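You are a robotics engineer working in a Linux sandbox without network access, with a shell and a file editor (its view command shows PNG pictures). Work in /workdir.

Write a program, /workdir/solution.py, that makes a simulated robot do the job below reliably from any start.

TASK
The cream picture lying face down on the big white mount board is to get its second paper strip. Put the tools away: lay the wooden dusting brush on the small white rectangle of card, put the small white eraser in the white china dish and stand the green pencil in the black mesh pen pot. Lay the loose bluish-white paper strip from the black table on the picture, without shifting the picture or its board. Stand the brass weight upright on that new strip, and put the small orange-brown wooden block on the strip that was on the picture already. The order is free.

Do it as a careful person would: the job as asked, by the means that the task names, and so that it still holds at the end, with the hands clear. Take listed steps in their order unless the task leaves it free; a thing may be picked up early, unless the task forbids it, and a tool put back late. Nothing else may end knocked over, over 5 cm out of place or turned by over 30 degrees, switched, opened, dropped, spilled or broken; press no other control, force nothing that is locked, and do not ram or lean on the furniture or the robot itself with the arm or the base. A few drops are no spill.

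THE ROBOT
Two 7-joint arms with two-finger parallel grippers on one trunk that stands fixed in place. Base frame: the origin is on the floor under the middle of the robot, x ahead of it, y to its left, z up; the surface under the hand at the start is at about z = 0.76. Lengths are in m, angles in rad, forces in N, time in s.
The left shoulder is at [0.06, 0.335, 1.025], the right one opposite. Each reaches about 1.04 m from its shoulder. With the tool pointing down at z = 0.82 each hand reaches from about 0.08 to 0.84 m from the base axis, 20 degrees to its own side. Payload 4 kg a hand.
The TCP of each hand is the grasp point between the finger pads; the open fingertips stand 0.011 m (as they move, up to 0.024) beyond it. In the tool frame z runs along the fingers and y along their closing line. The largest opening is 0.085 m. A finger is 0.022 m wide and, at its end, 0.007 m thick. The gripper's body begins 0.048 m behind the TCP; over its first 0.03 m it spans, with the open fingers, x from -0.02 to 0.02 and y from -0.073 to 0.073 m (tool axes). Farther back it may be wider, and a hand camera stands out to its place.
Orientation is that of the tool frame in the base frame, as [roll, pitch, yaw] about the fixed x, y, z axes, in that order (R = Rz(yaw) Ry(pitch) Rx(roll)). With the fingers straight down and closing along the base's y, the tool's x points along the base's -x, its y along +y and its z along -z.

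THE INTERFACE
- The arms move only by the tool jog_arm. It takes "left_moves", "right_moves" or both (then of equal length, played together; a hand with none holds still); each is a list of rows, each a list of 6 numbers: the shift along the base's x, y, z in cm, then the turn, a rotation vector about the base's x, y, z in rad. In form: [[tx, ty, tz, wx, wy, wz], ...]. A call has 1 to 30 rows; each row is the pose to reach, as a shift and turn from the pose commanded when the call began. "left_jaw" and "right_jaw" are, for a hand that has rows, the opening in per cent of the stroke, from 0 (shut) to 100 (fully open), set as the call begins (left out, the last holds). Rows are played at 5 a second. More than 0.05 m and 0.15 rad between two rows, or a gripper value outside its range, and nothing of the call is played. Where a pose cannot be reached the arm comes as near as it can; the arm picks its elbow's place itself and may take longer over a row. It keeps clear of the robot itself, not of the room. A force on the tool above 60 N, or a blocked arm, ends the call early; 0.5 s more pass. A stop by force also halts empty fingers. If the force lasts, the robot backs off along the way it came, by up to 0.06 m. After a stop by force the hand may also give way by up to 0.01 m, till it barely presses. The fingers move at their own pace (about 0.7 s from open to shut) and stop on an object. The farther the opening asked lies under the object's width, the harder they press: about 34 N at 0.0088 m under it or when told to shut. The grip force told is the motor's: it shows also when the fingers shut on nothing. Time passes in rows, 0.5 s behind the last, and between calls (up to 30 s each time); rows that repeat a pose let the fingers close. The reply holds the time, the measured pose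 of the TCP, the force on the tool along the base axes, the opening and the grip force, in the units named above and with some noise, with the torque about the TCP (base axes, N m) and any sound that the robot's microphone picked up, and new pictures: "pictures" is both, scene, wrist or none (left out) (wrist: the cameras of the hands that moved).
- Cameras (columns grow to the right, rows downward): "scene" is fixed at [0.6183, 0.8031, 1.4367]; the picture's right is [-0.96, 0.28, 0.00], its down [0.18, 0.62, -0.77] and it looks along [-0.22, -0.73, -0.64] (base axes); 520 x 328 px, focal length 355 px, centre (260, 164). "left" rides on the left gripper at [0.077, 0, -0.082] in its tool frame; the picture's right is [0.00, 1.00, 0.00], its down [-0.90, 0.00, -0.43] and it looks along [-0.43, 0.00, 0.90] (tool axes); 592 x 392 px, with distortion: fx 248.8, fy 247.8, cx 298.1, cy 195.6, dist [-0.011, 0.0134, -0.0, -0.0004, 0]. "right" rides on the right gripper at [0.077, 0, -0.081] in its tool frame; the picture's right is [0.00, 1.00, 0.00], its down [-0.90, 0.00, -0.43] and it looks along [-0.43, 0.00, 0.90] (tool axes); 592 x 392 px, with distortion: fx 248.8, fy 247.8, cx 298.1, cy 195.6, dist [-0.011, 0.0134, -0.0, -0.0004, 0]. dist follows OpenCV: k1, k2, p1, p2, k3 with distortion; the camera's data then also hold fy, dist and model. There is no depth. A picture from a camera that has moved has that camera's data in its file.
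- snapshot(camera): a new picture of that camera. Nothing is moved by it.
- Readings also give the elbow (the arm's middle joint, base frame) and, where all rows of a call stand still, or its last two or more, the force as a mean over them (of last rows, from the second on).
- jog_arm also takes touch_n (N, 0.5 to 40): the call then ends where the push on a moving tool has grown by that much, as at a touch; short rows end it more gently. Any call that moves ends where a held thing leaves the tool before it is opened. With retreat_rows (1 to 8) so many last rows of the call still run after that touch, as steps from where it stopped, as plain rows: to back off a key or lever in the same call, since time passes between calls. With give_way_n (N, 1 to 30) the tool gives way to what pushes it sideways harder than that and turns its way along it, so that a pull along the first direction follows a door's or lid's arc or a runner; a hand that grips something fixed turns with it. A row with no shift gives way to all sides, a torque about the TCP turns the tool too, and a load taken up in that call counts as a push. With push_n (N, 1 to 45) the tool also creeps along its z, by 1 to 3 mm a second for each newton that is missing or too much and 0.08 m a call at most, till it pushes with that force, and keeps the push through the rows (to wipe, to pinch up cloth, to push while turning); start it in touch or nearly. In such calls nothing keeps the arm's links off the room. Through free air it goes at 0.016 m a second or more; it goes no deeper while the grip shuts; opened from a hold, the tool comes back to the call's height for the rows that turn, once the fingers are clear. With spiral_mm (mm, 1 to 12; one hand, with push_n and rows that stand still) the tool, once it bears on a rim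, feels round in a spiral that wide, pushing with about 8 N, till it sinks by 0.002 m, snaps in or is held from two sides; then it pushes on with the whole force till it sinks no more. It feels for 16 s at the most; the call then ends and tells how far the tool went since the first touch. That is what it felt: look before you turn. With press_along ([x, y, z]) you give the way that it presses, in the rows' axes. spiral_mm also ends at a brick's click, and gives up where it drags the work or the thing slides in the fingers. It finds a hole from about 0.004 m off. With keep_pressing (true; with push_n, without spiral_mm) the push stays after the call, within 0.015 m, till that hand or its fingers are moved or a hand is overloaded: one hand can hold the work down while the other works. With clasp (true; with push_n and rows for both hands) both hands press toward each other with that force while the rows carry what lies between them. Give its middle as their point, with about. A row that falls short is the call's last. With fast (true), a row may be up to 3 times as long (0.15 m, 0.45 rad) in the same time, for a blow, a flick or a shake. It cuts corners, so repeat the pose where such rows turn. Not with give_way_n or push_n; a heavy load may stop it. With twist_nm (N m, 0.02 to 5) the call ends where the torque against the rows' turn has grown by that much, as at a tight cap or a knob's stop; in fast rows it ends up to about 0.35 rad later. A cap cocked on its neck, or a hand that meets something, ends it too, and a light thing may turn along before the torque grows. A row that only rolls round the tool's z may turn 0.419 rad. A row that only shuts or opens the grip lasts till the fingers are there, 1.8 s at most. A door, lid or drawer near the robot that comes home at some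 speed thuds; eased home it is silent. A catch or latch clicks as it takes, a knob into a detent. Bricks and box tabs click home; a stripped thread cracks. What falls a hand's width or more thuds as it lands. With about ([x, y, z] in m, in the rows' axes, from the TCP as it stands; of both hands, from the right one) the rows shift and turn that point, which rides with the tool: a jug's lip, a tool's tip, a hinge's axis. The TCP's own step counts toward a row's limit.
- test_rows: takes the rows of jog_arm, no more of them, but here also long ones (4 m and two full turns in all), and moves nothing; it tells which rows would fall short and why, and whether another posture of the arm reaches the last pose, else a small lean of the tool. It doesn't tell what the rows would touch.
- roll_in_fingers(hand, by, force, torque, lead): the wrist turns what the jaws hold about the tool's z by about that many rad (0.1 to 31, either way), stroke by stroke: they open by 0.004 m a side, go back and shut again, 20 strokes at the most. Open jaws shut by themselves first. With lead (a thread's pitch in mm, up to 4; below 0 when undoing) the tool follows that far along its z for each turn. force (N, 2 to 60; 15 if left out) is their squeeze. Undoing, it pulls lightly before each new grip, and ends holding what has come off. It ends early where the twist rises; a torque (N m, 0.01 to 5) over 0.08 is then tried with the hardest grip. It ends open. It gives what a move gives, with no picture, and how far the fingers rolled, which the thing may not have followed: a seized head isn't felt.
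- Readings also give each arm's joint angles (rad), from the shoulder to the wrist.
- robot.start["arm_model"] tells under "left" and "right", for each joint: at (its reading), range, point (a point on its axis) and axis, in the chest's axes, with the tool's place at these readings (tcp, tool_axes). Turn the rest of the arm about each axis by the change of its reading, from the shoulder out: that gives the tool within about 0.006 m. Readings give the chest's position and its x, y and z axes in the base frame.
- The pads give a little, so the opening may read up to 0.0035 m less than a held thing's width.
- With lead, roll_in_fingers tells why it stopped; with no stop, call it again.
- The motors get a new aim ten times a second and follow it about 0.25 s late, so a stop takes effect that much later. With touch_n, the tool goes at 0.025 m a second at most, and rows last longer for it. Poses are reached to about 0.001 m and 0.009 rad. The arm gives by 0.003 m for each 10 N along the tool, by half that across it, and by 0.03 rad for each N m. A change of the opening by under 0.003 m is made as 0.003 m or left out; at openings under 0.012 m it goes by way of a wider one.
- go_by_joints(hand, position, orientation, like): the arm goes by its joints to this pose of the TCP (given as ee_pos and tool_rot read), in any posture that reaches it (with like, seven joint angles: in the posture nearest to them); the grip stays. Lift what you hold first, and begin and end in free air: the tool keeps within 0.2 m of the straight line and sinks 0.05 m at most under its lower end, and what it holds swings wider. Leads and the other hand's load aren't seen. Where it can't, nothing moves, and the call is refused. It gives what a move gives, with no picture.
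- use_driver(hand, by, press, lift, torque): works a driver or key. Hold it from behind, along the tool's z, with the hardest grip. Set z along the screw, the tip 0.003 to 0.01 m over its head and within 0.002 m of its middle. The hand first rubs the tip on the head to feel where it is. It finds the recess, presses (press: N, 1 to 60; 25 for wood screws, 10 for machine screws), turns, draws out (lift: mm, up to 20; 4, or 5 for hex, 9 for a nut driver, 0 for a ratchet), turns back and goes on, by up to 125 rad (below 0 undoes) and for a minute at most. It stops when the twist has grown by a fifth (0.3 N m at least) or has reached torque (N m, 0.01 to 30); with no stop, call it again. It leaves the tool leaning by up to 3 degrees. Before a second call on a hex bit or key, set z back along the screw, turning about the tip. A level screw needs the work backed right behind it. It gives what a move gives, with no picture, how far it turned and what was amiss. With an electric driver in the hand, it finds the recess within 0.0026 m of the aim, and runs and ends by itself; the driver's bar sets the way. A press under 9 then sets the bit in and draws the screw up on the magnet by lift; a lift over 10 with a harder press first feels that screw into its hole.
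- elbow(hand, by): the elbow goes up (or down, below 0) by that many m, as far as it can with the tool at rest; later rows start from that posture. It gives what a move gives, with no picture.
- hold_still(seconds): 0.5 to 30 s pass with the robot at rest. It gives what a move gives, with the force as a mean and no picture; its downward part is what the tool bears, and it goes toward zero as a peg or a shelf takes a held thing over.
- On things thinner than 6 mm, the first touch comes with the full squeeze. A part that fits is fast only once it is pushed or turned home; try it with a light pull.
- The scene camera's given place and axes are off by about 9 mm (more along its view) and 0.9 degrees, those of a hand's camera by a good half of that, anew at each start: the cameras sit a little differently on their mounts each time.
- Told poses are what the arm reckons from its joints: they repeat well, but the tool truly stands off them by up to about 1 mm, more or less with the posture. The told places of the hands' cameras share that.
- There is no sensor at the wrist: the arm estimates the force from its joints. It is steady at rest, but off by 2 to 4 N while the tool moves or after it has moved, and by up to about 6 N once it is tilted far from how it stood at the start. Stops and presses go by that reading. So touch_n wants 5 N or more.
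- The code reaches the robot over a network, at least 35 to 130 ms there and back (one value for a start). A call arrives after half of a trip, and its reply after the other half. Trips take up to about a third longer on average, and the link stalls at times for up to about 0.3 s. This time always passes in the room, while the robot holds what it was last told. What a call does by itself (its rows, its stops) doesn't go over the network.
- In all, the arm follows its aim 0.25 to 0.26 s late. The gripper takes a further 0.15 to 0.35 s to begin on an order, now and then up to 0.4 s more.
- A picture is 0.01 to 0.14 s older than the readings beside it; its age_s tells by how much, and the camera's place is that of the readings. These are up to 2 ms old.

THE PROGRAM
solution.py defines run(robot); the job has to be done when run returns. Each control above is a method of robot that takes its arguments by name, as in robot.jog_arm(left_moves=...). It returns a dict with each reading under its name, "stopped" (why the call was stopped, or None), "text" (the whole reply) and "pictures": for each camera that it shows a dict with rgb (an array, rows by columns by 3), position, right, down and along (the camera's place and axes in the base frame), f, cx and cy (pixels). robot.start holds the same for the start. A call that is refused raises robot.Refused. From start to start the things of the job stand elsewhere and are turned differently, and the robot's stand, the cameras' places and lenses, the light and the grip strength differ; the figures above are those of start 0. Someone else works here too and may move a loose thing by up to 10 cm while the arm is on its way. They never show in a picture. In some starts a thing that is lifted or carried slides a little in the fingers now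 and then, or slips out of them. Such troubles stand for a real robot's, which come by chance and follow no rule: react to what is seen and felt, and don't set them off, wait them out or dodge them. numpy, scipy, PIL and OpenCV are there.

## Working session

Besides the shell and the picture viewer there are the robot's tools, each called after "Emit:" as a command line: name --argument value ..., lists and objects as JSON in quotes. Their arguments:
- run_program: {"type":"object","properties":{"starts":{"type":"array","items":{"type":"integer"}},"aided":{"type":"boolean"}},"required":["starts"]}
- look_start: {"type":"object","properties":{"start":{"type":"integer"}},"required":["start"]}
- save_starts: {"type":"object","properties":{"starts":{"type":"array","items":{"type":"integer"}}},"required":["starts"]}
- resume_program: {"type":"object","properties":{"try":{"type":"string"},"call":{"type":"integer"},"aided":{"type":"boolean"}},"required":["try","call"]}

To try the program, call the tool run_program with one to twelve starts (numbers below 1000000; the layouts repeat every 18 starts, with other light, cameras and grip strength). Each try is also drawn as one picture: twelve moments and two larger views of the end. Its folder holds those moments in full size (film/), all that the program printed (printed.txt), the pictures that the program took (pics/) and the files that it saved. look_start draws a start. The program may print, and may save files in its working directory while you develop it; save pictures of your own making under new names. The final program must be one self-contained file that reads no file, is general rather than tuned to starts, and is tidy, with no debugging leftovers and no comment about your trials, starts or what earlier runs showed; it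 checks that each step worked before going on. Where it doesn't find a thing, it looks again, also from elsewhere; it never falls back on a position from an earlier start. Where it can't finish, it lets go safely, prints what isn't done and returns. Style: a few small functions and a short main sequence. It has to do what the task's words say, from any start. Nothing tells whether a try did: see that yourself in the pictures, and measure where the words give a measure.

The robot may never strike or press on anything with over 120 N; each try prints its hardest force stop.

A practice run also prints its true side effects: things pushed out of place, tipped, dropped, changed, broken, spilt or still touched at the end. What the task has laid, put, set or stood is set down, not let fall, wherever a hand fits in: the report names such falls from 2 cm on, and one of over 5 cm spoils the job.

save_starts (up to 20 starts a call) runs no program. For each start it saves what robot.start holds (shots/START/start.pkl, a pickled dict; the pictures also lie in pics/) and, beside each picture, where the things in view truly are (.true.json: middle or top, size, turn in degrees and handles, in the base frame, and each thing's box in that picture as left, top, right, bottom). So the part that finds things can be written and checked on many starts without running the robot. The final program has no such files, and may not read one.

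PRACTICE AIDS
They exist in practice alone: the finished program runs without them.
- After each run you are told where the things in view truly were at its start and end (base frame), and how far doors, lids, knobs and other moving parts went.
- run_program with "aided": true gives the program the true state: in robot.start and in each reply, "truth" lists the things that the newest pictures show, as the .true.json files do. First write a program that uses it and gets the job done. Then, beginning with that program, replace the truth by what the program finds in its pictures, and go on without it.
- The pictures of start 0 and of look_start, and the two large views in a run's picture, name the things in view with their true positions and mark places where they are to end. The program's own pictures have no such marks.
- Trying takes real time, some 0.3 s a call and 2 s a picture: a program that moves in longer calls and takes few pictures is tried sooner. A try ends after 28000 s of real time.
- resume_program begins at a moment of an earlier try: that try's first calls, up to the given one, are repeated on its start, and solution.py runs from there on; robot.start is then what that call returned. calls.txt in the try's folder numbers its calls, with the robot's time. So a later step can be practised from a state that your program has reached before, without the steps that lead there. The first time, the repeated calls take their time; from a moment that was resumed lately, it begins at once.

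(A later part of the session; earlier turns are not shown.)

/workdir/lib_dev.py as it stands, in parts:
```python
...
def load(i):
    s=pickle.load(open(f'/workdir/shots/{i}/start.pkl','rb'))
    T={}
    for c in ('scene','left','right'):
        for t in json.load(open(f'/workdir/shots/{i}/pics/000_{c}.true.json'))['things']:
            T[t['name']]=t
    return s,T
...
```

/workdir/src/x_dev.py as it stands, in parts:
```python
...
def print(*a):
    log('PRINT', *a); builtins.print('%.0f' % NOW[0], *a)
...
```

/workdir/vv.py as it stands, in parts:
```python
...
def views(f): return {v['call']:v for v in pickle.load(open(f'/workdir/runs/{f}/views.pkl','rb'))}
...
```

```bash
cd /workdir && ls runs/027_start54 runs/027_start54/film; sed -n 1,400p runs/027_start54/log.txt | cut -c1-200 | tail -220
```

```text
runs/027_start54:
calls.txt
film
film.png
log.txt
pics
printed.txt
solution.py
views.pkl

runs/027_start54/film:
00_0s.png
01_30s.png
02_46s.png
03_80s.png
04_111s.png
05_133s.png
06_168s.png
07_197s.png
08_244s.png
09_305s.png
10_361s.png
11_427s.png
 116.2 #46    truth eraser [0.447, -0.295, 0.781] -> [0.447, -0.294, 0.773] yaw 0.0 0.0 tilt 0 None
 117.4 #47 jog_arm r 1 {'right_jaw': 36.5} [0.441, -0.2937, 0.7955] w0.0312 F [0, 0, 1] q [0.1, 0.6, -0.0, 2.1, 0.1, 0.5, -0.1] 
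 117.4 #47    truth eraser [0.447, -0.294, 0.773] -> [0.447, -0.294, 0.771] yaw 0.0 0.0 tilt 0 None
 118.6 #48 jog_arm r 3 {} [0.4409, -0.2939, 0.8253] w0.0312 F [0, 0, -2] q [0.1, 0.5, -0.1, 2.0, 0.0, 0.6, -0.1] 
 119.7 #49 jog_arm r 3 {} [0.4403, -0.2938, 0.9429] w0.0312 F [0, 1, -2] q [0.0, 0.3, -0.1, 1.9, 0.0, 1.0, -0.1] 
 120.9 #50 go_by_joints r 0 {} [0.439, -0.2942, 0.9695] w0.0312 F [-1, 0, -2] q [0.1, 0.3, -0.0, 1.8, 0.0, 1.1, 0.0] 
 122.5 #51 jog_arm r 1 {'right_jaw': 100.0} [0.439, -0.2942, 0.9692] w0.0853 F [-1, 0, -2] q [0.1, 0.3, -0.0, 1.8, 0.0, 1.1, 0.0] 
 122.5 #52   locate eraser in the dish moved 0.0091 score 0.47 [0.4493, -0.2932] yaw -1 err 2.3 0.8
 122.5 #52   locate dish moved 0.0012 score 0.74 [0.4395, -0.294] yaw 0 err -1.5 1.0
 122.5 #52 PLAN block left cost 2.44 Hold(along=-0.02, width=0.02, tips=0.004, cost=0.3) pitch 0.13 tilt -0.08
 125.5 #53 go_by_joints r 0 {} [0.3998, -0.5859, 1.025] w0.0853 F [0, 1, -2] q [-0.6, 0.3, 0.0, 1.6, -0.0, 1.3, 0.1] 
 129.7 #54 go_by_joints l 0 {} [0.6222, -0.0313, 0.9449] w0.0853 F [-2, 0, -1] q [0.6, 0.9, 0.0, 0.7, 0.1, 1.4, -0.6] 
 129.7 #55   locate block moved 0.0054 score 0.81 [0.6468, -0.0336] yaw -0 err 1.8 -0.6
 131.5 #56 jog_arm l 5 {'left_jaw': 58.8} [0.6241, -0.0353, 0.8497] w0.0500 F [-1, 0, 2] q [0.6, 1.0, 0.0, 0.9, 0.1, 1.2, -0.7] 
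 131.5 #57   locate block moved 0.0011 score 0.83 [0.6467, -0.0346] yaw -0 err 1.7 -1.6
 132.9 #58 jog_arm l 1 {'left_jaw': 47.1} [0.624, -0.0373, 0.8404] w0.0400 F [-1, 2, 0] q [0.6, 1.0, 0.0, 0.9, 0.1, 1.2, -0.7] 
 135.7 #59 jog_arm l 11 {'touch_n': 8} [0.6238, -0.037, 0.7897] w0.0400 F [-1, -1, 0] q [0.6, 1.1, 0.0, 0.9, 0.1, 1.1, -0.7] 
 136.9 #60 jog_arm l 1 {'left_jaw': 0.0} [0.6238, -0.037, 0.7901] w0.0204 F [0, 0, 1] q [0.6, 1.1, 0.0, 0.9, 0.1, 1.1, -0.7] 
 136.9 #60    truth pine offcut [0.645, -0.033, 0.767] -> [0.645, -0.036, 0.768] yaw 0.0 -1.0 tilt 2 None
 142.0 #61 jog_arm l 22 {} [0.4294, 0.2526, 0.8147] w0.0200 F [-1, -2, 1] q [-0.3, 0.6, -0.6, 2.1, 0.4, 0.6, 1.0] 
 142.0 #61    truth pine offcut [0.645, -0.036, 0.768] -> [0.431, 0.23, 0.792] yaw -1.0 -88.0 tilt 2 None
 142.0 #62   locate first strip None [0.431, 0.2297] yaw 92 err -1.0 -1.3
 143.3 #63 jog_arm l 3 {'touch_n': 7} [0.4303, 0.2523, 0.8031] w0.0200 F [-1, -1, 3] q [-0.3, 0.6, -0.6, 2.1, 0.4, 0.5, 1.0] 
 143.3 #63    truth pine offcut [0.431, 0.23, 0.792] -> [0.432, 0.231, 0.78] yaw -88.0 -88.0 tilt 2 None
 145.9 #64 jog_arm l 10 {'touch_n': 5} [0.4306, 0.2523, 0.7941] w0.0200 F [-1, 1, 2] q [-0.3, 0.6, -0.5, 2.1, 0.4, 0.5, 1.0] 
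 145.9 #64    truth pine offcut [0.432, 0.231, 0.78] -> [0.432, 0.23, 0.771] yaw -88.0 -88.0 tilt 2 None
 147.1 #65 jog_arm l 1 {'left_jaw': 40.0} [0.4307, 0.2523, 0.7942] w0.0340 F [-1, 1, 2] q [-0.3, 0.6, -0.5, 2.1, 0.4, 0.5, 1.0] 
 147.1 #65    truth pine offcut [0.432, 0.23, 0.771] -> [0.432, 0.23, 0.768] yaw -88.0 -88.0 tilt 3 None
 148.3 #66 jog_arm l 3 {} [0.4309, 0.2522, 0.8243] w0.0340 F [-1, 1, 0] q [-0.3, 0.6, -0.6, 2.1, 0.4, 0.6, 1.0] 
 149.5 #67 jog_arm l 3 {} [0.4304, 0.2525, 0.9434] w0.0340 F [-2, 0, 1] q [-0.5, 0.4, -0.8, 1.9, 0.2, 0.9, 1.2] 
 153.7 #68 go_by_joints l 0 {} [0.4296, 0.2303, 0.969] w0.0340 F [-2, 0, -1] q [0.2, 0.3, -0.0, 1.8, 0.0, 1.1, 0.0] 
 155.2 #69 jog_arm l 1 {'left_jaw': 100.0} [0.4295, 0.2304, 0.9689] w0.0853 F [-1, 0, -1] q [0.2, 0.3, -0.0, 1.8, 0.0, 1.1, 0.0] 
 155.2 #70   locate block moved 0.0016 score 0.83 [0.4325, 0.2296] yaw -88 err 0.5 -0.4
 155.2 #70   locate first strip moved 0.0020 score 0.65 [0.4326, 0.2308] yaw 93 err 0.6 -0.2
 159.2 #71 go_by_joints l 0 {} [0.3251, -0.0766, 0.9424] w0.0853 F [0, -1, 1] q [1.0, 0.5, -0.0, 1.5, 0.0, 1.1, -1.0] 
 159.2 #72   locate loose strip moved 0.0046 score 0.85 [0.3325, -0.1799] yaw 92 err 2.5 0.1
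 161.3 #73 jog_arm l 6 {'left_jaw': 100.0} [0.3282, -0.075, 0.8312] w0.0853 F [-1, 0, 2] q [1.0, 0.7, -0.0, 1.7, 0.0, 0.8, -1.0] 
 161.3 #74   locate loose strip moved 0.0010 score 0.51 [0.3319, -0.1806] yaw 92 err 1.9 -0.6
 162.3 #75 jog_arm l 1 {'left_jaw': 100.0} [0.3276, -0.0758, 0.8215] w0.0853 F [0, 2, 2] q [1.0, 0.7, -0.0, 1.7, -0.0, 0.8, -1.0] 
 164.7 #76 jog_arm l 9 {'touch_n': 8} [0.3287, -0.0759, 0.7795] w0.0853 F [0, 0, 1] q [1.0, 0.7, -0.0, 1.7, -0.0, 0.7, -1.0] 
 166.7 #77 jog_arm l 9 {'touch_n': 5} [0.3284, -0.0754, 0.7725] w0.0853 F [0, 0, 2] q [1.0, 0.8, -0.0, 1.7, -0.0, 0.6, -1.0] stopped in row 7 (left hand): the force on the tool changed by as much as w
 167.7 #78 jog_arm l 2 {'push_n': 8} [0.3285, -0.0754, 0.7721] w0.0856 F [-1, 2, 9] q [1.0, 0.8, -0.0, 1.7, 0.0, 0.7, -1.0] 
 170.0 #79 jog_arm l 6 {'push_n': 8, 'left_jaw': 75.3} [0.3292, -0.0746, 0.7787] w0.0652 F [0, 4, 8] q [1.0, 0.8, 0.0, 1.7, 0.0, 0.7, -1.0] 
 170.0 #79    truth paper strip [0.33, -0.18, 0.76] -> [0.329, -0.175, 0.763] yaw None None tilt None 0.783
 171.7 #80 jog_arm l 2 {} [0.3285, -0.0756, 0.7793] w0.0648 F [-2, 0, 3] q [1.0, 0.7, -0.0, 1.7, -0.0, 0.7, -1.0] stopped in row 2 (left hand): the held thing left the tool; the commanded pose is now 
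 171.7 #80    truth paper strip [0.329, -0.175, 0.763] -> [0.33, -0.188, 0.761] yaw None None tilt None 0.764
 172.8 #81 jog_arm l 2 {} [0.3284, -0.0757, 0.7815] w0.0648 F [-2, 1, 1] q [1.0, 0.7, -0.0, 1.7, -0.0, 0.7, -1.0] 
 173.9 #82 jog_arm l 1 {'left_jaw': 67.1} [0.3285, -0.0757, 0.7815] w0.0568 F [-2, 1, 1] q [1.0, 0.7, -0.0, 1.7, -0.0, 0.7, -1.0] 
 175.1 #83 jog_arm l 3 {} [0.3284, -0.0755, 0.7864] w0.0568 F [-2, 1, -1] q [1.0, 0.7, -0.0, 1.7, -0.0, 0.7, -1.0] 
 176.3 #84 jog_arm l 1 {'left_jaw': 58.8} [0.3284, -0.0754, 0.7864] w0.0496 F [-2, 1, -1] q [1.0, 0.7, -0.0, 1.7, -0.0, 0.7, -1.0] 
 177.7 #85 jog_arm l 4 {} [0.3284, -0.0758, 0.7988] w0.0496 F [-1, 1, 0] q [1.0, 0.7, -0.0, 1.7, -0.0, 0.7, -1.0] 
 184.3 #86 jog_arm l 30 {} [0.3523, 0.2771, 0.802] w0.0496 F [-1, 0, 1] q [0.1, 0.4, -0.1, 2.3, 0.1, 0.4, -0.3] 
 185.7 #87 jog_arm l 4 {} [0.3574, 0.3245, 0.803] w0.0496 F [-1, -1, 0] q [-0.1, 0.4, -0.1, 2.3, 0.1, 0.4, -0.1] 
 187.1 #88 jog_arm l 4 {} [0.3567, 0.323, 0.7908] w0.0496 F [-1, 0, 2] q [-0.1, 0.5, -0.1, 2.3, 0.1, 0.3, -0.2] 
 188.5 #89 jog_arm l 1 {'left_jaw': 100.0} [0.3568, 0.323, 0.7908] w0.0853 F [-2, -1, 2] q [-0.1, 0.5, -0.1, 2.3, 0.1, 0.3, -0.2] 
 190.1 #90 jog_arm l 5 {} [0.3558, 0.323, 0.8305] w0.0853 F [0, 0, -1] q [-0.1, 0.4, -0.1, 2.3, 0.1, 0.5, -0.1] 
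 191.4 #91 jog_arm l 3 {} [0.3567, 0.323, 0.9421] w0.0853 F [1, 0, 0] q [-0.1, 0.1, -0.1, 2.1, 0.0, 0.9, -0.1] 
 193.5 #92 go_by_joints l 0 {} [0.3588, 0.2188, 0.9694] w0.0853 F [0, 1, 1] q [0.4, 0.1, 0.0, 2.0, 0.0, 1.0, 0.0] 
 193.5 #93   locate second strip None [0.3604, 0.2181] yaw 93 err 30.4 406.1
 193.5 #93   locate loose strip None [0.3289, -0.1819] yaw 92 err -1.1 6.1
 197.0 #94 go_by_joints l 0 {} [0.396, 0.584, 1.0245] w0.0853 F [-1, -1, 1] q [-0.6, 0.3, 0.0, 1.6, -0.0, 1.3, 0.0] 
 202.1 #95 go_by_joints r 0 {} [0.3414, 0.1827, 1.0243] w0.0853 F [1, -1, 0] q [1.1, 0.5, -0.0, 1.2, 0.0, 1.2, -0.0] 
 202.1 #96   locate second strip None [0.3604, 0.2181] yaw 93 err 30.4 406.1
 202.1 #96   locate loose strip None [0.3289, -0.1819] yaw 92 err -1.1 6.1
 207.4 #97 go_by_joints r 0 {} [0.3996, -0.5859, 1.0252] w0.0853 F [2, 2, 0] q [-0.6, 0.3, 0.0, 1.6, -0.0, 1.3, 0.1] 
 210.1 #98 go_by_joints l 0 {} [0.4169, 0.2519, 1.0194] w0.0853 F [0, 0, 0] q [0.1, 0.3, -0.0, 1.6, -0.1, 1.4, -0.6] 
 210.1 #99   locate second strip None [0.3604, 0.2181] yaw 93 err 30.4 406.1
 210.1 #99   locate loose strip None [0.3289, -0.1819] yaw 92 err -1.1 6.1
 214.8 #100 go_by_joints l 0 {} [0.3797, 0.155, 1.0193] w0.0853 F [1, 0, 2] q [0.6, 0.3, -0.0, 1.6, 0.1, 1.4, 0.6] 
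 214.8 #101   locate second strip None [0.3604, 0.2181] yaw 93 err 30.4 406.1
 214.8 #101   locate loose strip None [0.3289, -0.1819] yaw 92 err -1.1 6.1
 218.9 #102 go_by_joints l 0 {} [0.3959, 0.5835, 1.0245] w0.0853 F [-1, 0, 1] q [-0.6, 0.3, 0.0, 1.6, -0.0, 1.3, 0.1] 
 222.6 #103 go_by_joints r 0 {} [0.3627, -0.1626, 0.9648] w0.0853 F [1, -1, -1] q [0.5, 0.3, -0.0, 1.8, 0.0, 1.3, 0.0] 
 222.6 #104   locate second strip None [0.3604, 0.2181] yaw 93 err 30.4 406.1
 222.6 #104   locate loose strip moved 0.0058 score 0.81 [0.3285, -0.1862] yaw 92 err -1.5 1.8
 222.6 #104   locate board None [0.3745, 0.2196] yaw 92 err -1.5 1.6
 226.4 #105 go_by_joints r 0 {} [0.3998, -0.5856, 1.0252] w0.0853 F [1, 1, 0] q [-0.6, 0.3, 0.0, 1.6, -0.0, 1.3, 0.1] 
 231.3 #106 go_by_joints l 0 {} [0.3251, -0.0817, 0.942] w0.0853 F [0, 1, 2] q [1.0, 0.5, -0.0, 1.5, 0.0, 1.1, -1.0] 
 231.3 #107   locate loose strip moved 0.0041 score 0.86 [0.332, -0.1883] yaw 92 err 2.0 -0.3
 233.3 #108 jog_arm l 6 {'left_jaw': 100.0} [0.3287, -0.083, 0.8312] w0.0853 F [0, 0, 2] q [1.0, 0.7, -0.0, 1.7, 0.0, 0.8, -1.0] 
 233.3 #109   locate loose strip moved 0.0008 score 0.52 [0.3315, -0.1888] yaw 92 err 1.5 -0.8
 234.4 #110 jog_arm l 1 {'left_jaw': 100.0} [0.3282, -0.0839, 0.8217] w0.0853 F [-2, 0, 3] q [1.0, 0.7, -0.0, 1.7, 0.0, 0.8, -1.0] 
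 236.8 #111 jog_arm l 9 {'touch_n': 8} [0.3283, -0.084, 0.7796] w0.0853 F [1, 0, 1] q [1.0, 0.8, -0.0, 1.7, -0.0, 0.7, -1.0] 
 238.6 #112 jog_arm l 9 {'touch_n': 5} [0.3283, -0.0847, 0.7725] w0.0853 F [-1, 0, 3] q [1.0, 0.8, -0.0, 1.7, 0.0, 0.7, -1.0] stopped in row 6 (left hand): the force on the tool changed by as much as 
 239.6 #113 jog_arm l 2 {'push_n': 8} [0.3282, -0.084, 0.7719] w0.0856 F [-2, 1, 7] q [1.0, 0.8, -0.0, 1.7, 0.0, 0.7, -1.0] 
 242.2 #114 jog_arm l 6 {'push_n': 8, 'left_jaw': 75.3} [0.3294, -0.0843, 0.7786] w0.0652 F [0, -1, 7] q [1.0, 0.8, -0.0, 1.7, 0.0, 0.7, -1.0] 
 242.2 #114    truth paper strip [0.33, -0.188, 0.761] -> [0.33, -0.185, 0.763] yaw None None tilt None 0.783
 243.2 #115 jog_arm l 2 {} [0.3281, -0.0842, 0.7811] w0.0640 F [0, -1, 2] q [1.0, 0.8, -0.0, 1.7, 0.0, 0.7, -1.0] 
 244.0 #116 jog_arm l 1 {} [0.3283, -0.0844, 0.7813] w0.0640 F [0, -1, 2] q [1.0, 0.8, -0.0, 1.7, 0.0, 0.7, -1.0] 
 245.2 #117 jog_arm l 1 {'left_jaw': 67.1} [0.3283, -0.0843, 0.7819] w0.0568 F [0, -1, 2] q [1.0, 0.8, -0.0, 1.7, 0.0, 0.7, -1.0] 
 245.2 #117    truth paper strip [0.33, -0.185, 0.763] -> [0.329, -0.184, 0.764] yaw None None tilt None 0.787
 246.5 #118 jog_arm l 3 {} [0.3283, -0.0842, 0.7865] w0.0568 F [-1, 0, 2] q [1.0, 0.7, -0.0, 1.7, 0.0, 0.7, -1.0] 
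 252.1 #119 jog_arm l 1 {'left_jaw': 52.9} [0.3284, -0.0842, 0.7866] w0.0440 F [-1, 0, 2] q [1.0, 0.7, -0.0, 1.7, 0.0, 0.7, -1.0] 
 253.5 #120 jog_arm l 4 {} [0.3281, -0.0841, 0.799] w0.0440 F [-2, 1, -1] q [1.0, 0.7, -0.0, 1.7, 0.0, 0.7, -1.0] 
 253.5 #120    truth paper strip [0.329, -0.184, 0.764] -> [0.329, -0.187, 0.766] yaw None None tilt None 0.791
 254.1 #121 jog_arm l 30 {} [0.3285, -0.0752, 0.7993] w0.0440 F [-2, -1, 0] q [1.0, 0.7, -0.0, 1.7, 0.0, 0.7, -1.0] stopped in row 1 (left hand): the held thing left the tool; the commanded pose is no
 254.1 #121    truth paper strip [0.329, -0.187, 0.766] -> [0.33, -0.187, 0.761] yaw None None tilt None 0.767
 255.5 #122 jog_arm l 1 {'left_jaw': 100.0} [0.3283, -0.0752, 0.7993] w0.0848 F [-2, -1, 0] q [1.0, 0.7, -0.0, 1.7, 0.0, 0.7, -1.0] 
 257.1 #123 jog_arm l 5 {} [0.3288, -0.0751, 0.8392] w0.0853 F [-1, 1, 1] q [1.0, 0.6, -0.0, 1.7, 0.0, 0.8, -1.0] 
 258.5 #124 jog_arm l 3 {} [0.3287, -0.0743, 0.9428] w0.0853 F [0, 0, 0] q [1.0, 0.5, -0.0, 1.5, 0.0, 1.1, -1.0] 
 263.3 #125 go_by_joints l 0 {} [0.3959, 0.5836, 1.0247] w0.0853 F [0, 1, 0] q [-0.6, 0.3, 0.0, 1.6, -0.0, 1.3, 0.1] 
 266.9 #126 go_by_joints r 0 {} [0.3678, -0.1599, 0.9652] w0.0853 F [1, -1, -2] q [0.5, 0.3, -0.0, 1.7, 0.0, 1.3, -0.0] 
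 266.9 #127   locate second strip None [0.3334, -0.1799] yaw 93 err 3.4 7.1
 266.9 #127   locate loose strip moved 0.0144 score 0.80 [0.3282, -0.1852] yaw 90 err -1.8 1.8
 266.9 #127   locate board None [0.3745, 0.2196] yaw 92 err -1.5 1.6
 270.9 #128 go_by_joints r 0 {} [0.3998, -0.5857, 1.0249] w0.0853 F [1, 2, -2] q [-0.6, 0.3, 0.0, 1.6, -0.0, 1.3, 0.1] 
 275.8 #129 go_by_joints l 0 {} [0.3284, -0.0807, 0.942] w0.0848 F [0, 0, 1] q [1.0, 0.5, -0.0, 1.5, 0.0, 1.1, -1.0] 
 275.8 #130   locate loose strip moved 0.0040 score 0.86 [0.3318, -0.1871] yaw 90 err 1.8 -0.1
 277.8 #131 jog_arm l 6 {'left_jaw': 100.0} [0.3322, -0.0821, 0.8315] w0.0848 F [-2, 0, 2] q [1.0, 0.7, -0.0, 1.7, -0.0, 0.8, -1.0] 
 277.8 #132   locate loose strip moved 0.0015 score 0.50 [0.3315, -0.1883] yaw 90 err 1.5 -1.3
 278.8 #133 jog_arm l 1 {'left_jaw': 100.0} [0.3316, -0.0831, 0.8216] w0.0848 F [-2, -1, 2] q [1.0, 0.7, -0.0, 1.7, -0.0, 0.8, -1.0] 
 281.2 #134 jog_arm l 9 {'touch_n': 8} [0.3319, -0.0837, 0.7794] w0.0848 F [0, 0, 1] q [1.0, 0.8, -0.0, 1.7, -0.0, 0.7, -1.0] 
 283.1 #135 jog_arm l 9 {'touch_n': 5} [0.3314, -0.0842, 0.7725] w0.0853 F [-1, 0, 4] q [1.0, 0.8, -0.0, 1.7, -0.0, 0.7, -1.0] stopped in row 7 (left hand): the force on the tool changed by as much as
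 284.1 #136 jog_arm l 2 {'push_n': 8} [0.3315, -0.0843, 0.7723] w0.0853 F [-1, 0, 7] q [1.0, 0.8, 0.0, 1.7, -0.0, 0.7, -1.0] 
 286.9 #137 jog_arm l 6 {'push_n': 8, 'left_jaw': 75.3} [0.3324, -0.0843, 0.7787] w0.0652 F [0, 0, 8] q [1.0, 0.8, 0.0, 1.7, -0.0, 0.7, -1.0] 
 286.9 #137    truth paper strip [0.33, -0.187, 0.761] -> [0.33, -0.181, 0.764] yaw None None tilt None 0.785
 287.9 #138 jog_arm l 2 {} [0.3322, -0.0843, 0.7797] w0.0640 F [-1, -1, 0] q [1.0, 0.8, -0.0, 1.7, -0.0, 0.7, -1.0] 
 287.9 #138    truth paper strip [0.33, -0.181, 0.764] -> [0.329, -0.18, 0.765] yaw None None tilt None 0.788
 288.7 #139 jog_arm l 1 {} [0.332, -0.0839, 0.782] w0.0640 F [-1, 0, -2] q [1.0, 0.8, -0.0, 1.7, -0.0, 0.7, -1.0] 
 290.1 #140 jog_arm l 1 {'left_jaw': 67.1} [0.3321, -0.084, 0.7822] w0.0540 F [-1, 0, -1] q [1.0, 0.8, -0.0, 1.7, -0.0, 0.7, -1.0] 
 291.3 #141 jog_arm l 3 {} [0.3321, -0.0839, 0.7865] w0.0540 F [-2, 0, -2] q [1.0, 0.7, -0.0, 1.7, -0.0, 0.7, -1.0] 
 296.9 #142 jog_arm l 1 {'left_jaw': 52.9} [0.3321, -0.0839, 0.7866] w0.0440 F [-2, 0, -2] q [1.0, 0.7, -0.0, 1.7, -0.0, 0.7, -1.0] 
 296.9 #142    truth paper strip [0.329, -0.18, 0.765] -> [0.329, -0.177, 0.765] yaw None None tilt None 0.794
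 298.3 #143 jog_arm l 4 {} [0.332, -0.0841, 0.7989] w0.0440 F [-1, 0, -1] q [1.0, 0.7, -0.0, 1.7, -0.0, 0.7, -1.0] 
 298.3 #143    truth paper strip [0.329, -0.177, 0.765] -> [0.33, -0.175, 0.77] yaw None None tilt None 0.806
 304.9 #144 jog_arm l 30 {} [0.3521, 0.2654, 0.8026] w0.0440 F [0, 0, 3] q [0.1, 0.5, -0.1, 2.3, 0.1, 0.4, -0.3] 
 304.9 #144    truth paper strip [0.33, -0.175, 0.77] -> [0.349, 0.176, 0.772] yaw None None tilt None 0.809
 306.5 #145 jog_arm l 5 {} [0.3566, 0.3233, 0.804] w0.0440 F [-1, 0, 2] q [-0.1, 0.4, -0.1, 2.3, 0.1, 0.4, -0.1] 
 306.5 #145    truth paper strip [0.349, 0.176, 0.772] -> [0.359, 0.234, 0.772] yaw None None tilt None 0.811
 307.9 #146 jog_arm l 4 {} [0.3565, 0.324, 0.7916] w0.0440 F [-2, -1, 1] q [-0.0, 0.5, -0.1, 2.3, 0.1, 0.3, -0.1] 
 307.9 #146    truth paper strip [0.359, 0.234, 0.772] -> [0.36, 0.232, 0.767] yaw None None tilt None 0.798
 309.2 #147 jog_arm l 1 {'left_jaw': 100.0} [0.3565, 0.324, 0.7918] w0.0853 F [-2, -1, 1] q [-0.0, 0.5, -0.1, 2.3, 0.1, 0.3, -0.1] 
 309.2 #147    truth paper strip [0.36, 0.232, 0.767] -> [0.359, 0.228, 0.762] yaw None None tilt None 0.768
 310.8 #148 jog_arm l 5 {} [0.3566, 0.3238, 0.8318] w0.0853 F [-1, 0, -1] q [-0.1, 0.4, -0.1, 2.3, 0.1, 0.5, -0.1] 
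 312.0 #149 jog_arm l 3 {} [0.356, 0.3237, 0.9426] w0.0853 F [-2, 0, -1] q [-0.1, 0.1, -0.1, 2.1, 0.0, 0.9, -0.1] 
 314.1 #150 go_by_joints l 0 {} [0.3597, 0.2204, 0.9685] w0.0853 F [-2, 0, 1] q [0.3, 0.1, -0.0, 2.0, 0.0, 1.0, 0.0] 
 314.1 #151   locate second strip moved 0.0106 score 0.73 [0.3596, 0.2282] yaw 92 err 0.6 0.2
 314.1 #151   locate board moved 0.0029 score 0.65 [0.3769, 0.2192] yaw 93 err 0.9 1.2
 314.1 #151 PLAN weight left cost 0.87 Hold(along=0, width=0.05, tips=0.004, cost=0.0) pitch 0.00 tilt 0.00
 323.3 #152 go_by_joints l 0 {} [0.5825, 0.0359, 0.942] w0.0853 F [-2, 0, 1] q [0.5, 0.8, -0.0, 1.0, 0.0, 1.3, 2.6] 
 323.3 #153   locate weight moved 0.0038 score 0.61 [0.5812, 0.04] yaw 0 err -1.8 4.0
 325.2 #154 jog_arm l 5 {'left_jaw': 82.4} [0.5809, 0.0406, 0.8453] w0.0704 F [0, 1, 2] q [0.5, 0.9, -0.0, 1.2, 0.0, 1.1, 2.6] 
 325.2 #155   locate weight moved 0.0011 score 0.42 [0.5815, 0.0411] yaw 0 err -1.5 5.1
 326.2 #156 jog_arm l 1 {'left_jaw': 82.4} [0.5819, 0.0408, 0.8365] w0.0704 F [0, -1, 2] q [0.5, 0.9, -0.0, 1.2, 0.0, 1.1, 2.6] 
 329.0 #157 jog_arm l 11 {'touch_n': 8} [0.581, 0.0409, 0.7835] w0.0704 F [0, 0, 3] q [0.5, 0.9, 0.0, 1.3, 0.0, 0.9, 2.6] 
 330.9 #158 jog_arm l 1 {'left_jaw': 0.0} [0.5809, 0.0401, 0.785] w0.0500 F [-1, -3, 5] q [0.5, 0.9, -0.0, 1.3, 0.0, 0.9, 2.6] 
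 330.9 #158    truth brass paper weight [0.583, 0.036, 0.782] -> [0.583, 0.039, 0.782] yaw -160.0 -160.0 tilt 0 None
 335.8 #159 jog_arm l 21 {} [0.4044, 0.1916, 0.81] w0.0500 F [0, -1, -2] q [0.8, 0.6, 0.6, 2.1, -0.6, 0.6, 0.8] 
 335.8 #159    truth brass paper weight [0.583, 0.039, 0.782] -> [0.404, 0.192, 0.807] yaw -160.0 -15.0 tilt 1 None
 337.4 #160 jog_arm l 5 {} [0.3601, 0.2283, 0.8101] w0.0500 F [0, -2, -1] q [0.9, 0.5, 0.8, 2.3, -0.7, 0.6, 0.4] 
 337.4 #160    truth brass paper weight [0.404, 0.192, 0.807] -> [0.359, 0.228, 0.808] yaw -15.0 22.0 tilt 1 None
 337.4 #161   locate second strip moved 0.0072 score 0.36 [0.3619, 0.2305] yaw 93 err 2.9 2.5
 338.4 #162 jog_arm l 1 {} [0.3616, 0.2308, 0.8106] w0.0500 F [-1, -1, -3] q [0.9, 0.6, 0.8, 2.3, -0.7, 0.6, 0.4] 
 338.4 #162    truth brass paper weight [0.359, 0.228, 0.808] -> [0.361, 0.23, 0.808] yaw 22.0 24.0 tilt 1 None
 339.7 #163 jog_arm l 3 {'touch_n': 7} [0.3618, 0.2305, 0.7982] w0.0500 F [0, -1, -1] q [0.9, 0.6, 0.8, 2.3, -0.8, 0.6, 0.5] 
 339.7 #163    truth brass paper weight [0.361, 0.23, 0.808] -> [0.361, 0.23, 0.796] yaw 24.0 24.0 tilt 1 None
 342.1 #164 jog_arm l 9 {'touch_n': 5} [0.3622, 0.2297, 0.7899] w0.0500 F [0, 0, -1] q [0.9, 0.6, 0.8, 2.3, -0.8, 0.6, 0.5] 
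 342.1 #164    truth brass paper weight [0.361, 0.23, 0.796] -> [0.361, 0.23, 0.787] yaw 24.0 24.0 tilt 1 None
 343.3 #165 jog_arm l 1 {'left_jaw': 75.3} [0.3622, 0.2296, 0.7901] w0.0643 F [0, 0, 2] q [0.9, 0.6, 0.8, 2.3, -0.8, 0.6, 0.5] 
 343.3 #165    truth brass paper weight [0.361, 0.23, 0.787] -> [0.361, 0.23, 0.783] yaw 24.0 24.0 tilt 0 None
 344.4 #166 jog_arm l 3 {} [0.3613, 0.2302, 0.8201] w0.0643 F [-1, 2, 0] q [1.0, 0.5, 0.9, 2.3, -0.7, 0.6, 0.4] 
 345.8 #167 jog_arm l 4 {} [0.3616, 0.2303, 0.9419] w0.0643 F [-2, -1, 0] q [1.3, 0.3, 1.2, 2.1, -0.3, 1.0, 0.0] 
 349.6 #168 go_by_joints l 0 {} [0.36, 0.2316, 0.9694] w0.0643 F [-2, 1, -1] q [0.3, 0.1, 0.0, 2.0, -0.0, 1.0, 0.0] 
 351.2 #169 jog_arm l 1 {'left_jaw': 100.0} [0.3605, 0.2308, 0.9692] w0.0853 F [-2, 1, 0] q [0.3, 0.1, 0.0, 2.0, -0.0, 1.0, 0.0] 
 351.2 #170   locate weight moved 0.0017 score 0.82 [0.3625, 0.2289] yaw -177 err 1.5 -1.1
 351.2 #170   locate second strip moved 0.0072 score 0.65 [0.3596, 0.2286] yaw 92 err 0.6 0.6
 351.2 #170 PLAN pencil left cost 0.56 Hold(along=0.05, width=0.0075, tips=-0.0018, cost=0.0) pitch 0.00 tilt 0.00
 354.9 #171 go_by_joints l 0 {} [0.6654, 0.3997, 0.9419] w0.0853 F [-1, -2, 1] q [-0.1, 0.8, 0.0, 1.0, -0.0, 1.4, 0.3] 
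 354.9 #172   locate pencil moved 0.0039 score 0.58 [0.615, 0.4051] yaw 349 err 2.0 -0.9
 356.7 #173 jog_arm l 5 {'left_jaw': 58.8} [0.664, 0.395, 0.8428] w0.0504 F [0, 0, 1] q [-0.1, 0.9, 0.0, 1.2, -0.0, 1.1, 0.3] 
 356.7 #174   locate pencil moved 0.0017 score 0.60 [0.6141, 0.4042] yaw 349 err 1.1 -1.8
 358.2 #175 jog_arm l 1 {'left_jaw': 32.4} [0.6632, 0.3949, 0.8325] w0.0272 F [-1, 0, 1] q [-0.1, 0.9, 0.0, 1.2, -0.0, 1.1, 0.3] 
 360.9 #176 jog_arm l 10 {'touch_n': 8} [0.6636, 0.3956, 0.7841] w0.0276 F [-2, 1, 6] q [-0.1, 1.0, 0.0, 1.2, -0.0, 1.0, 0.3] 
 362.2 #177 jog_arm l 1 {'left_jaw': 0.0} [0.6636, 0.3944, 0.7844] w0.0084 F [-2, -1, 6] q [-0.1, 1.0, 0.0, 1.2, -0.0, 1.0, 0.3] 
 362.2 #177    truth green pencil [0.613, 0.406, 0.764] -> [0.613, 0.404, 0.764] yaw -11.0 -11.0 tilt 0 None
 367.7 #178 jog_arm l 24 {} [0.692, 0.0346, 1.0063] w0.0084 F [-1, 3, 0] q [-0.5, 1.1, -1.2, 1.7, -0.2, 0.1, 1.4] 
 367.7 #178    truth green pencil [0.613, 0.404, 0.764] -> [0.693, 0.034, 0.95] yaw -11.0 -59.0 tilt 70 None
 375.3 #179 go_by_joints r 0 {} [0.5243, -0.0514, 0.9574] w0.0853 F [0, -1, -1] q [0.5, 0.6, -0.0, 2.5, 0.0, -1.1, 0.0] 
 375.3 #180   locate pen pot moved 0.0037 score 0.42 [0.6829, 0.0493] yaw 0 err -3.1 1.3
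 376.3 #181 jog_arm l 1 {} [0.6894, 0.0375, 1.0067] w0.0084 F [0, -1, 2] q [-0.6, 1.1, -1.2, 1.7, -0.2, 0.1, 1.4] 
 376.3 #181    truth green pencil [0.693, 0.034, 0.95] -> [0.69, 0.037, 0.951] yaw -59.0 -59.0 tilt 70 None
 380.9 #182 jog_arm l 20 {'touch_n': 7} [0.6895, 0.0375, 0.9075] w0.0084 F [0, 2, 1] q [-0.5, 1.4, -1.2, 1.7, -0.1, -0.0, 1.5] 
 380.9 #182    truth green pencil [0.69, 0.037, 0.951] -> [0.691, 0.037, 0.851] yaw -59.0 -60.0 tilt 70 None
 383.3 #183 jog_arm l 9 {'touch_n': 5} [0.6906, 0.0376, 0.9013] w0.0084 F [0, 2, 4] q [-0.6, 1.4, -1.2, 1.7, -0.1, -0.0, 1.5] 
 383.3 #183    truth green pencil [0.691, 0.037, 0.851] -> [0.692, 0.037, 0.845] yaw -60.0 -60.0 tilt 70 None
 384.1 #184 go_by_joints r 0 {} [0.5233, -0.0494, 0.9573] w0.0853 F [1, -1, 0] q [0.5, 0.6, 0.0, 2.5, 0.0, -1.1, -0.0] 
 384.1 #185   locate pen pot moved 0.0027 score 0.26 [0.6852, 0.0509] yaw 0 err -0.8 2.9
 385.5 #186 jog_arm l 1 {'left_jaw': 25.3} [0.6907, 0.0375, 0.8995] w0.0212 F [0, 2, 1] q [-0.6, 1.4, -1.2, 1.7, -0.1, -0.0, 1.5] 
 385.5 #186    truth green pencil [0.692, 0.037, 0.845] -> [0.691, 0.033, 0.836] yaw -60.0 -65.0 tilt 60 None
 386.7 #187 jog_arm l 3 {} [0.6897, 0.0373, 0.9293] w0.0212 F [2, 2, 0] q [-0.6, 1.3, -1.2, 1.7, -0.1, -0.0, 1.5] 
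 387.7 #188 jog_arm r 2 {} [0.5227, -0.0492, 1.0143] w0.0853 F [1, 0, -2] q [0.5, 0.3, 0.0, 2.4, 0.0, -0.8, -0.0] 
 394.6 #189 go_by_joints r 0 {} [0.3999, -0.5849, 1.0248] w0.0853 F [1, 1, -1] q [-0.6, 0.3, 0.0, 1.6, -0.0, 1.3, 0.0] 
 395.8 #190 jog_arm l 3 {} [0.6902, 0.0374, 1.0187] w0.0212 F [2, 3, 0] q [-0.6, 1.1, -1.3, 1.7, -0.2, 0.1, 1.3] 
 400.5 #191 go_by_joints l 0 {} [0.6545, 0.054, 1.0013] w0.0212 F [-2, -2, 0] q [0.4, 0.7, -0.0, 0.9, 0.0, 1.3, -0.0] 
 402.3 #192 jog_arm l 1 {'left_jaw': 100.0} [0.6547, 0.054, 1.001] w0.0853 F [-2, -2, 0] q [0.4, 0.7, -0.0, 0.9, 0.0, 1.3, -0.0] 
 402.3 #193   locate pencil in the pot moved 0.0216 score 0.90 [0.6848, 0.0464] yaw -65 err -6.2 13.4
 402.3 #193   locate pen pot moved 0.0035 score 0.39 [0.6863, 0.0475] yaw 0 err 0.3 -0.5
 405.1 #194 go_by_joints l 0 {} [0.7121, 0.2561, 1.0012] w0.0853 F [0, -1, 0] q [0.1, 0.7, 0.0, 0.9, -0.0, 1.3, 0.0] 
 405.1 #195   locate brush moved 0.0004 score 0.83 [0.7555, 0.2516] yaw 74 err 0.5 0.6
 405.1 #195   locate card moved 0.0010 score 0.64 [0.7553, 0.2524] yaw 73 err 0.3 -0.6
 408.9 #196 go_by_joints l 0 {} [0.3966, 0.5833, 1.0248] w0.0853 F [-1, 0, 2] q [-0.6, 0.3, -0.0, 1.6, 0.0, 1.3, 0.0] 
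 411.5 #197 go_by_joints r 0 {} [0.4477, -0.2933, 0.9991] w0.0853 F [1, -1, -1] q [0.1, 0.2, -0.0, 1.7, 0.0, 1.2, 0.0] 
 411.5 #198   locate eraser in the dish moved 0.0025 score 0.46 [0.449, -0.2927] yaw 3 err 2.0 1.3
 411.5 #198   locate dish moved 0.0005 score 0.81 [0.4393, -0.2936] yaw 0 err -1.7 1.4
 414.3 #199 go_by_joints r 0 {} [0.3996, -0.5861, 1.0246] w0.0853 F [0, 2, -2] q [-0.6, 0.3, 0.0, 1.6, -0.0, 1.3, 0.1] 
 417.4 #200 go_by_joints l 0 {} [0.4308, 0.2301, 0.9993] w0.0853 F [-1, 1, 0] q [0.2, 0.2, -0.0, 1.8, 0.0, 1.2, 0.0] 
 417.4 #201   locate block moved 0.0005 score 0.82 [0.4324, 0.2301] yaw -88 err 0.4 0.1
 417.4 #201   locate first strip moved 0.0013 score 0.65 [0.4328, 0.2316] yaw 93 err 0.8 0.6
 419.1 #202 go_by_joints l 0 {} [0.3976, 0.2156, 1.0013] w0.0853 F [-1, 1, 1] q [0.3, 0.3, -0.0, 1.7, 0.0, 1.4, 0.0] 
 419.1 #203   locate second strip moved 0.0018 score 0.60 [0.3597, 0.2297] yaw 92 err 0.7 1.7
 419.1 #203   locate board moved 0.0015 score 0.67 [0.3774, 0.2203] yaw 93 err 1.4 2.3
 420.2 #204 go_by_joints l 0 {} [0.4002, 0.2162, 1.0012] w0.0853 F [-2, 1, 0] q [0.3, 0.3, -0.0, 1.6, 0.0, 1.4, 0.0] 
 420.2 #205   locate weight moved 0.0019 score 0.81 [0.3644, 0.229] yaw -177 err 3.4 -1.0
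 420.2 #205   locate second strip moved 0.0007 score 0.60 [0.3599, 0.23] yaw 92 err 0.9 2.0
 423.0 #206 go_by_joints l 0 {} [0.6458, 0.064, 1.0009] w0.0853 F [-2, 0, -1] q [0.4, 0.7, -0.0, 1.0, 0.0, 1.2, -0.0] 
 423.0 #207   locate pencil in the pot moved 0.0018 score 0.91 [0.6855, 0.0453] yaw -65 err -5.5 12.3
 423.0 #207   locate pen pot moved 0.0021 score 0.33 [0.6842, 0.0475] yaw 0 err -1.8 -0.5
 427.1 #208 go_by_joints l 0 {} [0.3958, 0.5835, 1.0244] w0.0853 F [0, -1, 1] q [-0.6, 0.3, 0.0, 1.6, -0.0, 1.3, 0.1] 
 427.1 #208 PRINT All done.
 427.1 #208 END picture 1 board 0 old 1
```

```bash
cd /workdir && python3 - <<'E'
import pickle,glob,numpy as np
for d in sorted(glob.glob('runs/027_start*')):
    V=pickle.load(open(d+'/views.pkl','rb'))
    t=V[-1]['truth']
    s=t['paper strip']; o=t["picture's paper strip"]; p=t['watercolour picture']
    print(d, 'strip', s.get('corners'), 'top',s.get('top_z'), 'open',s.get('lies_open'))
    print('    old', o.get('corners'), o.get('top_z'))
    print('    pic', p.get('corners') or p.get('own_corners'), p.get('top_z'))
print(s); print(p)
E
grep -h "left the tool" runs/02[0-7]_start*/log.txt | wc -l; grep -l "left the tool" runs/02[0-7]_start*/log.txt
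```

```text
runs/027_start46 strip [[0.392, 0.221, 0.763], [0.377, 0.517, 0.763], [0.33, 0.515, 0.762], [0.346, 0.218, 0.763]] top 0.763 open 1.0
    old [[0.461, 0.233, 0.762], [0.449, 0.53, 0.762], [0.403, 0.528, 0.763], [0.415, 0.231, 0.763]] 0.763
    pic [[0.462, 0.232, 0.762], [0.451, 0.515, 0.762], [0.287, 0.509, 0.762], [0.298, 0.226, 0.762]] 0.762
runs/027_start48 strip [[0.391, 0.125, 0.763], [0.375, 0.421, 0.763], [0.329, 0.419, 0.762], [0.344, 0.122, 0.763]] top 0.763 open 1.0
    old [[0.462, 0.133, 0.762], [0.449, 0.43, 0.762], [0.402, 0.428, 0.763], [0.415, 0.131, 0.763]] 0.763
    pic [[0.462, 0.132, 0.762], [0.451, 0.415, 0.762], [0.287, 0.408, 0.762], [0.299, 0.126, 0.762]] 0.762
runs/027_start51 strip [[0.426, 0.118, 0.763], [0.425, 0.412, 0.762], [0.379, 0.412, 0.762], [0.379, 0.118, 0.763]] top 0.773 open 1.0
    old [[0.512, 0.133, 0.762], [0.499, 0.43, 0.762], [0.453, 0.428, 0.763], [0.465, 0.131, 0.763]] 0.763
    pic [[0.512, 0.132, 0.762], [0.501, 0.415, 0.762], [0.337, 0.409, 0.762], [0.348, 0.126, 0.762]] 0.762
runs/027_start52 strip [[0.479, 0.067, 0.763], [0.475, 0.363, 0.762], [0.429, 0.362, 0.762], [0.433, 0.066, 0.763]] top 0.768 open 1.0
    old [[0.561, 0.083, 0.762], [0.549, 0.379, 0.762], [0.503, 0.377, 0.763], [0.515, 0.081, 0.763]] 0.763
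    pic [[0.562, 0.082, 0.762], [0.551, 0.364, 0.762], [0.387, 0.358, 0.762], [0.398, 0.075, 0.762]] 0.762
runs/027_start54 strip [[0.387, 0.08, 0.763], [0.378, 0.376, 0.762], [0.331, 0.374, 0.762], [0.34, 0.079, 0.762]] top 0.768 open 1.0
    old [[0.462, 0.083, 0.762], [0.449, 0.38, 0.762], [0.402, 0.378, 0.763], [0.415, 0.081, 0.763]] 0.763
    pic [[0.463, 0.082, 0.762], [0.451, 0.365, 0.762], [0.287, 0.358, 0.762], [0.299, 0.076, 0.762]] 0.762
runs/027_start55 strip [[0.429, 0.119, 0.763], [0.427, 0.413, 0.762], [0.381, 0.413, 0.762], [0.383, 0.119, 0.763]] top 0.772 open 1.0
    old [[0.511, 0.133, 0.762], [0.499, 0.43, 0.762], [0.453, 0.428, 0.763], [0.465, 0.131, 0.763]] 0.763
    pic [[0.512, 0.132, 0.762], [0.501, 0.415, 0.762], [0.337, 0.409, 0.762], [0.348, 0.126, 0.762]] 0.762
runs/027_start56 strip [[0.442, 0.17, 0.763], [0.428, 0.466, 0.762], [0.382, 0.464, 0.762], [0.396, 0.168, 0.763]] top 0.768 open 1.0
    old [[0.511, 0.183, 0.762], [0.499, 0.48, 0.762], [0.453, 0.478, 0.763], [0.465, 0.181, 0.763]] 0.763
    pic [[0.512, 0.182, 0.762], [0.501, 0.465, 0.762], [0.338, 0.459, 0.762], [0.348, 0.176, 0.762]] 0.762
runs/027_start57 strip [[0.489, 0.07, 0.763], [0.475, 0.366, 0.762], [0.429, 0.364, 0.762], [0.443, 0.068, 0.763]] top 0.767 open 1.0
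    old [[0.562, 0.083, 0.762], [0.548, 0.38, 0.762], [0.502, 0.378, 0.763], [0.515, 0.081, 0.763]] 0.763
    pic [[0.562, 0.082, 0.762], [0.551, 0.365, 0.762], [0.387, 0.358, 0.762], [0.398, 0.075, 0.762]] 0.762
runs/027_start58 strip [[0.39, 0.072, 0.763], [0.375, 0.367, 0.762], [0.329, 0.365, 0.762], [0.344, 0.069, 0.763]] top 0.769 open 1.0
    old [[0.462, 0.083, 0.762], [0.449, 0.38, 0.762], [0.403, 0.378, 0.763], [0.415, 0.081, 0.763]] 0.763
    pic [[0.462, 0.082, 0.762], [0.451, 0.365, 0.762], [0.287, 0.359, 0.762], [0.298, 0.076, 0.762]] 0.762
runs/027_start59 strip [[0.432, 0.412, 0.762], [0.385, 0.415, 0.762], [0.369, 0.124, 0.762], [0.415, 0.121, 0.763]] top 0.776 open 1.0
    old [[0.511, 0.133, 0.762], [0.499, 0.43, 0.762], [0.453, 0.428, 0.763], [0.465, 0.131, 0.763]] 0.763
    pic [[0.512, 0.132, 0.762], [0.501, 0.415, 0.762], [0.337, 0.409, 0.762], [0.348, 0.126, 0.762]] 0.762
{'name': 'paper strip', 'centre': [0.4, 0.27, 0.763], 'corners': [[0.432, 0.412, 0.762], [0.385, 0.415, 0.762], [0.369, 0.124, 0.762], [0.415, 0.121, 0.763]], 'top_z': 0.776, 'own_corners': [[0.385, 0.415, 0.762], [0.369, 0.124, 0.762], [0.415, 0.121, 0.763], [0.432, 0.412, 0.762]], 'lies_open': 1.0}
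{'name': 'watercolour picture', 'centre': [0.425, 0.271, 0.761], 'corners': [[0.512, 0.132, 0.762], [0.501, 0.415, 0.762], [0.337, 0.409, 0.762], [0.348, 0.126, 0.762]], 'top_z': 0.762, 'own_corners': [[0.337, 0.409, 0.762], [0.348, 0.126, 0.762], [0.512, 0.132, 0.762], [0.501, 0.415, 0.762]], 'lies_open': 1.0}
6
runs/024_start42/log.txt
runs/024_start44/log.txt
runs/027_start51/log.txt
runs/027_start54/log.txt
```

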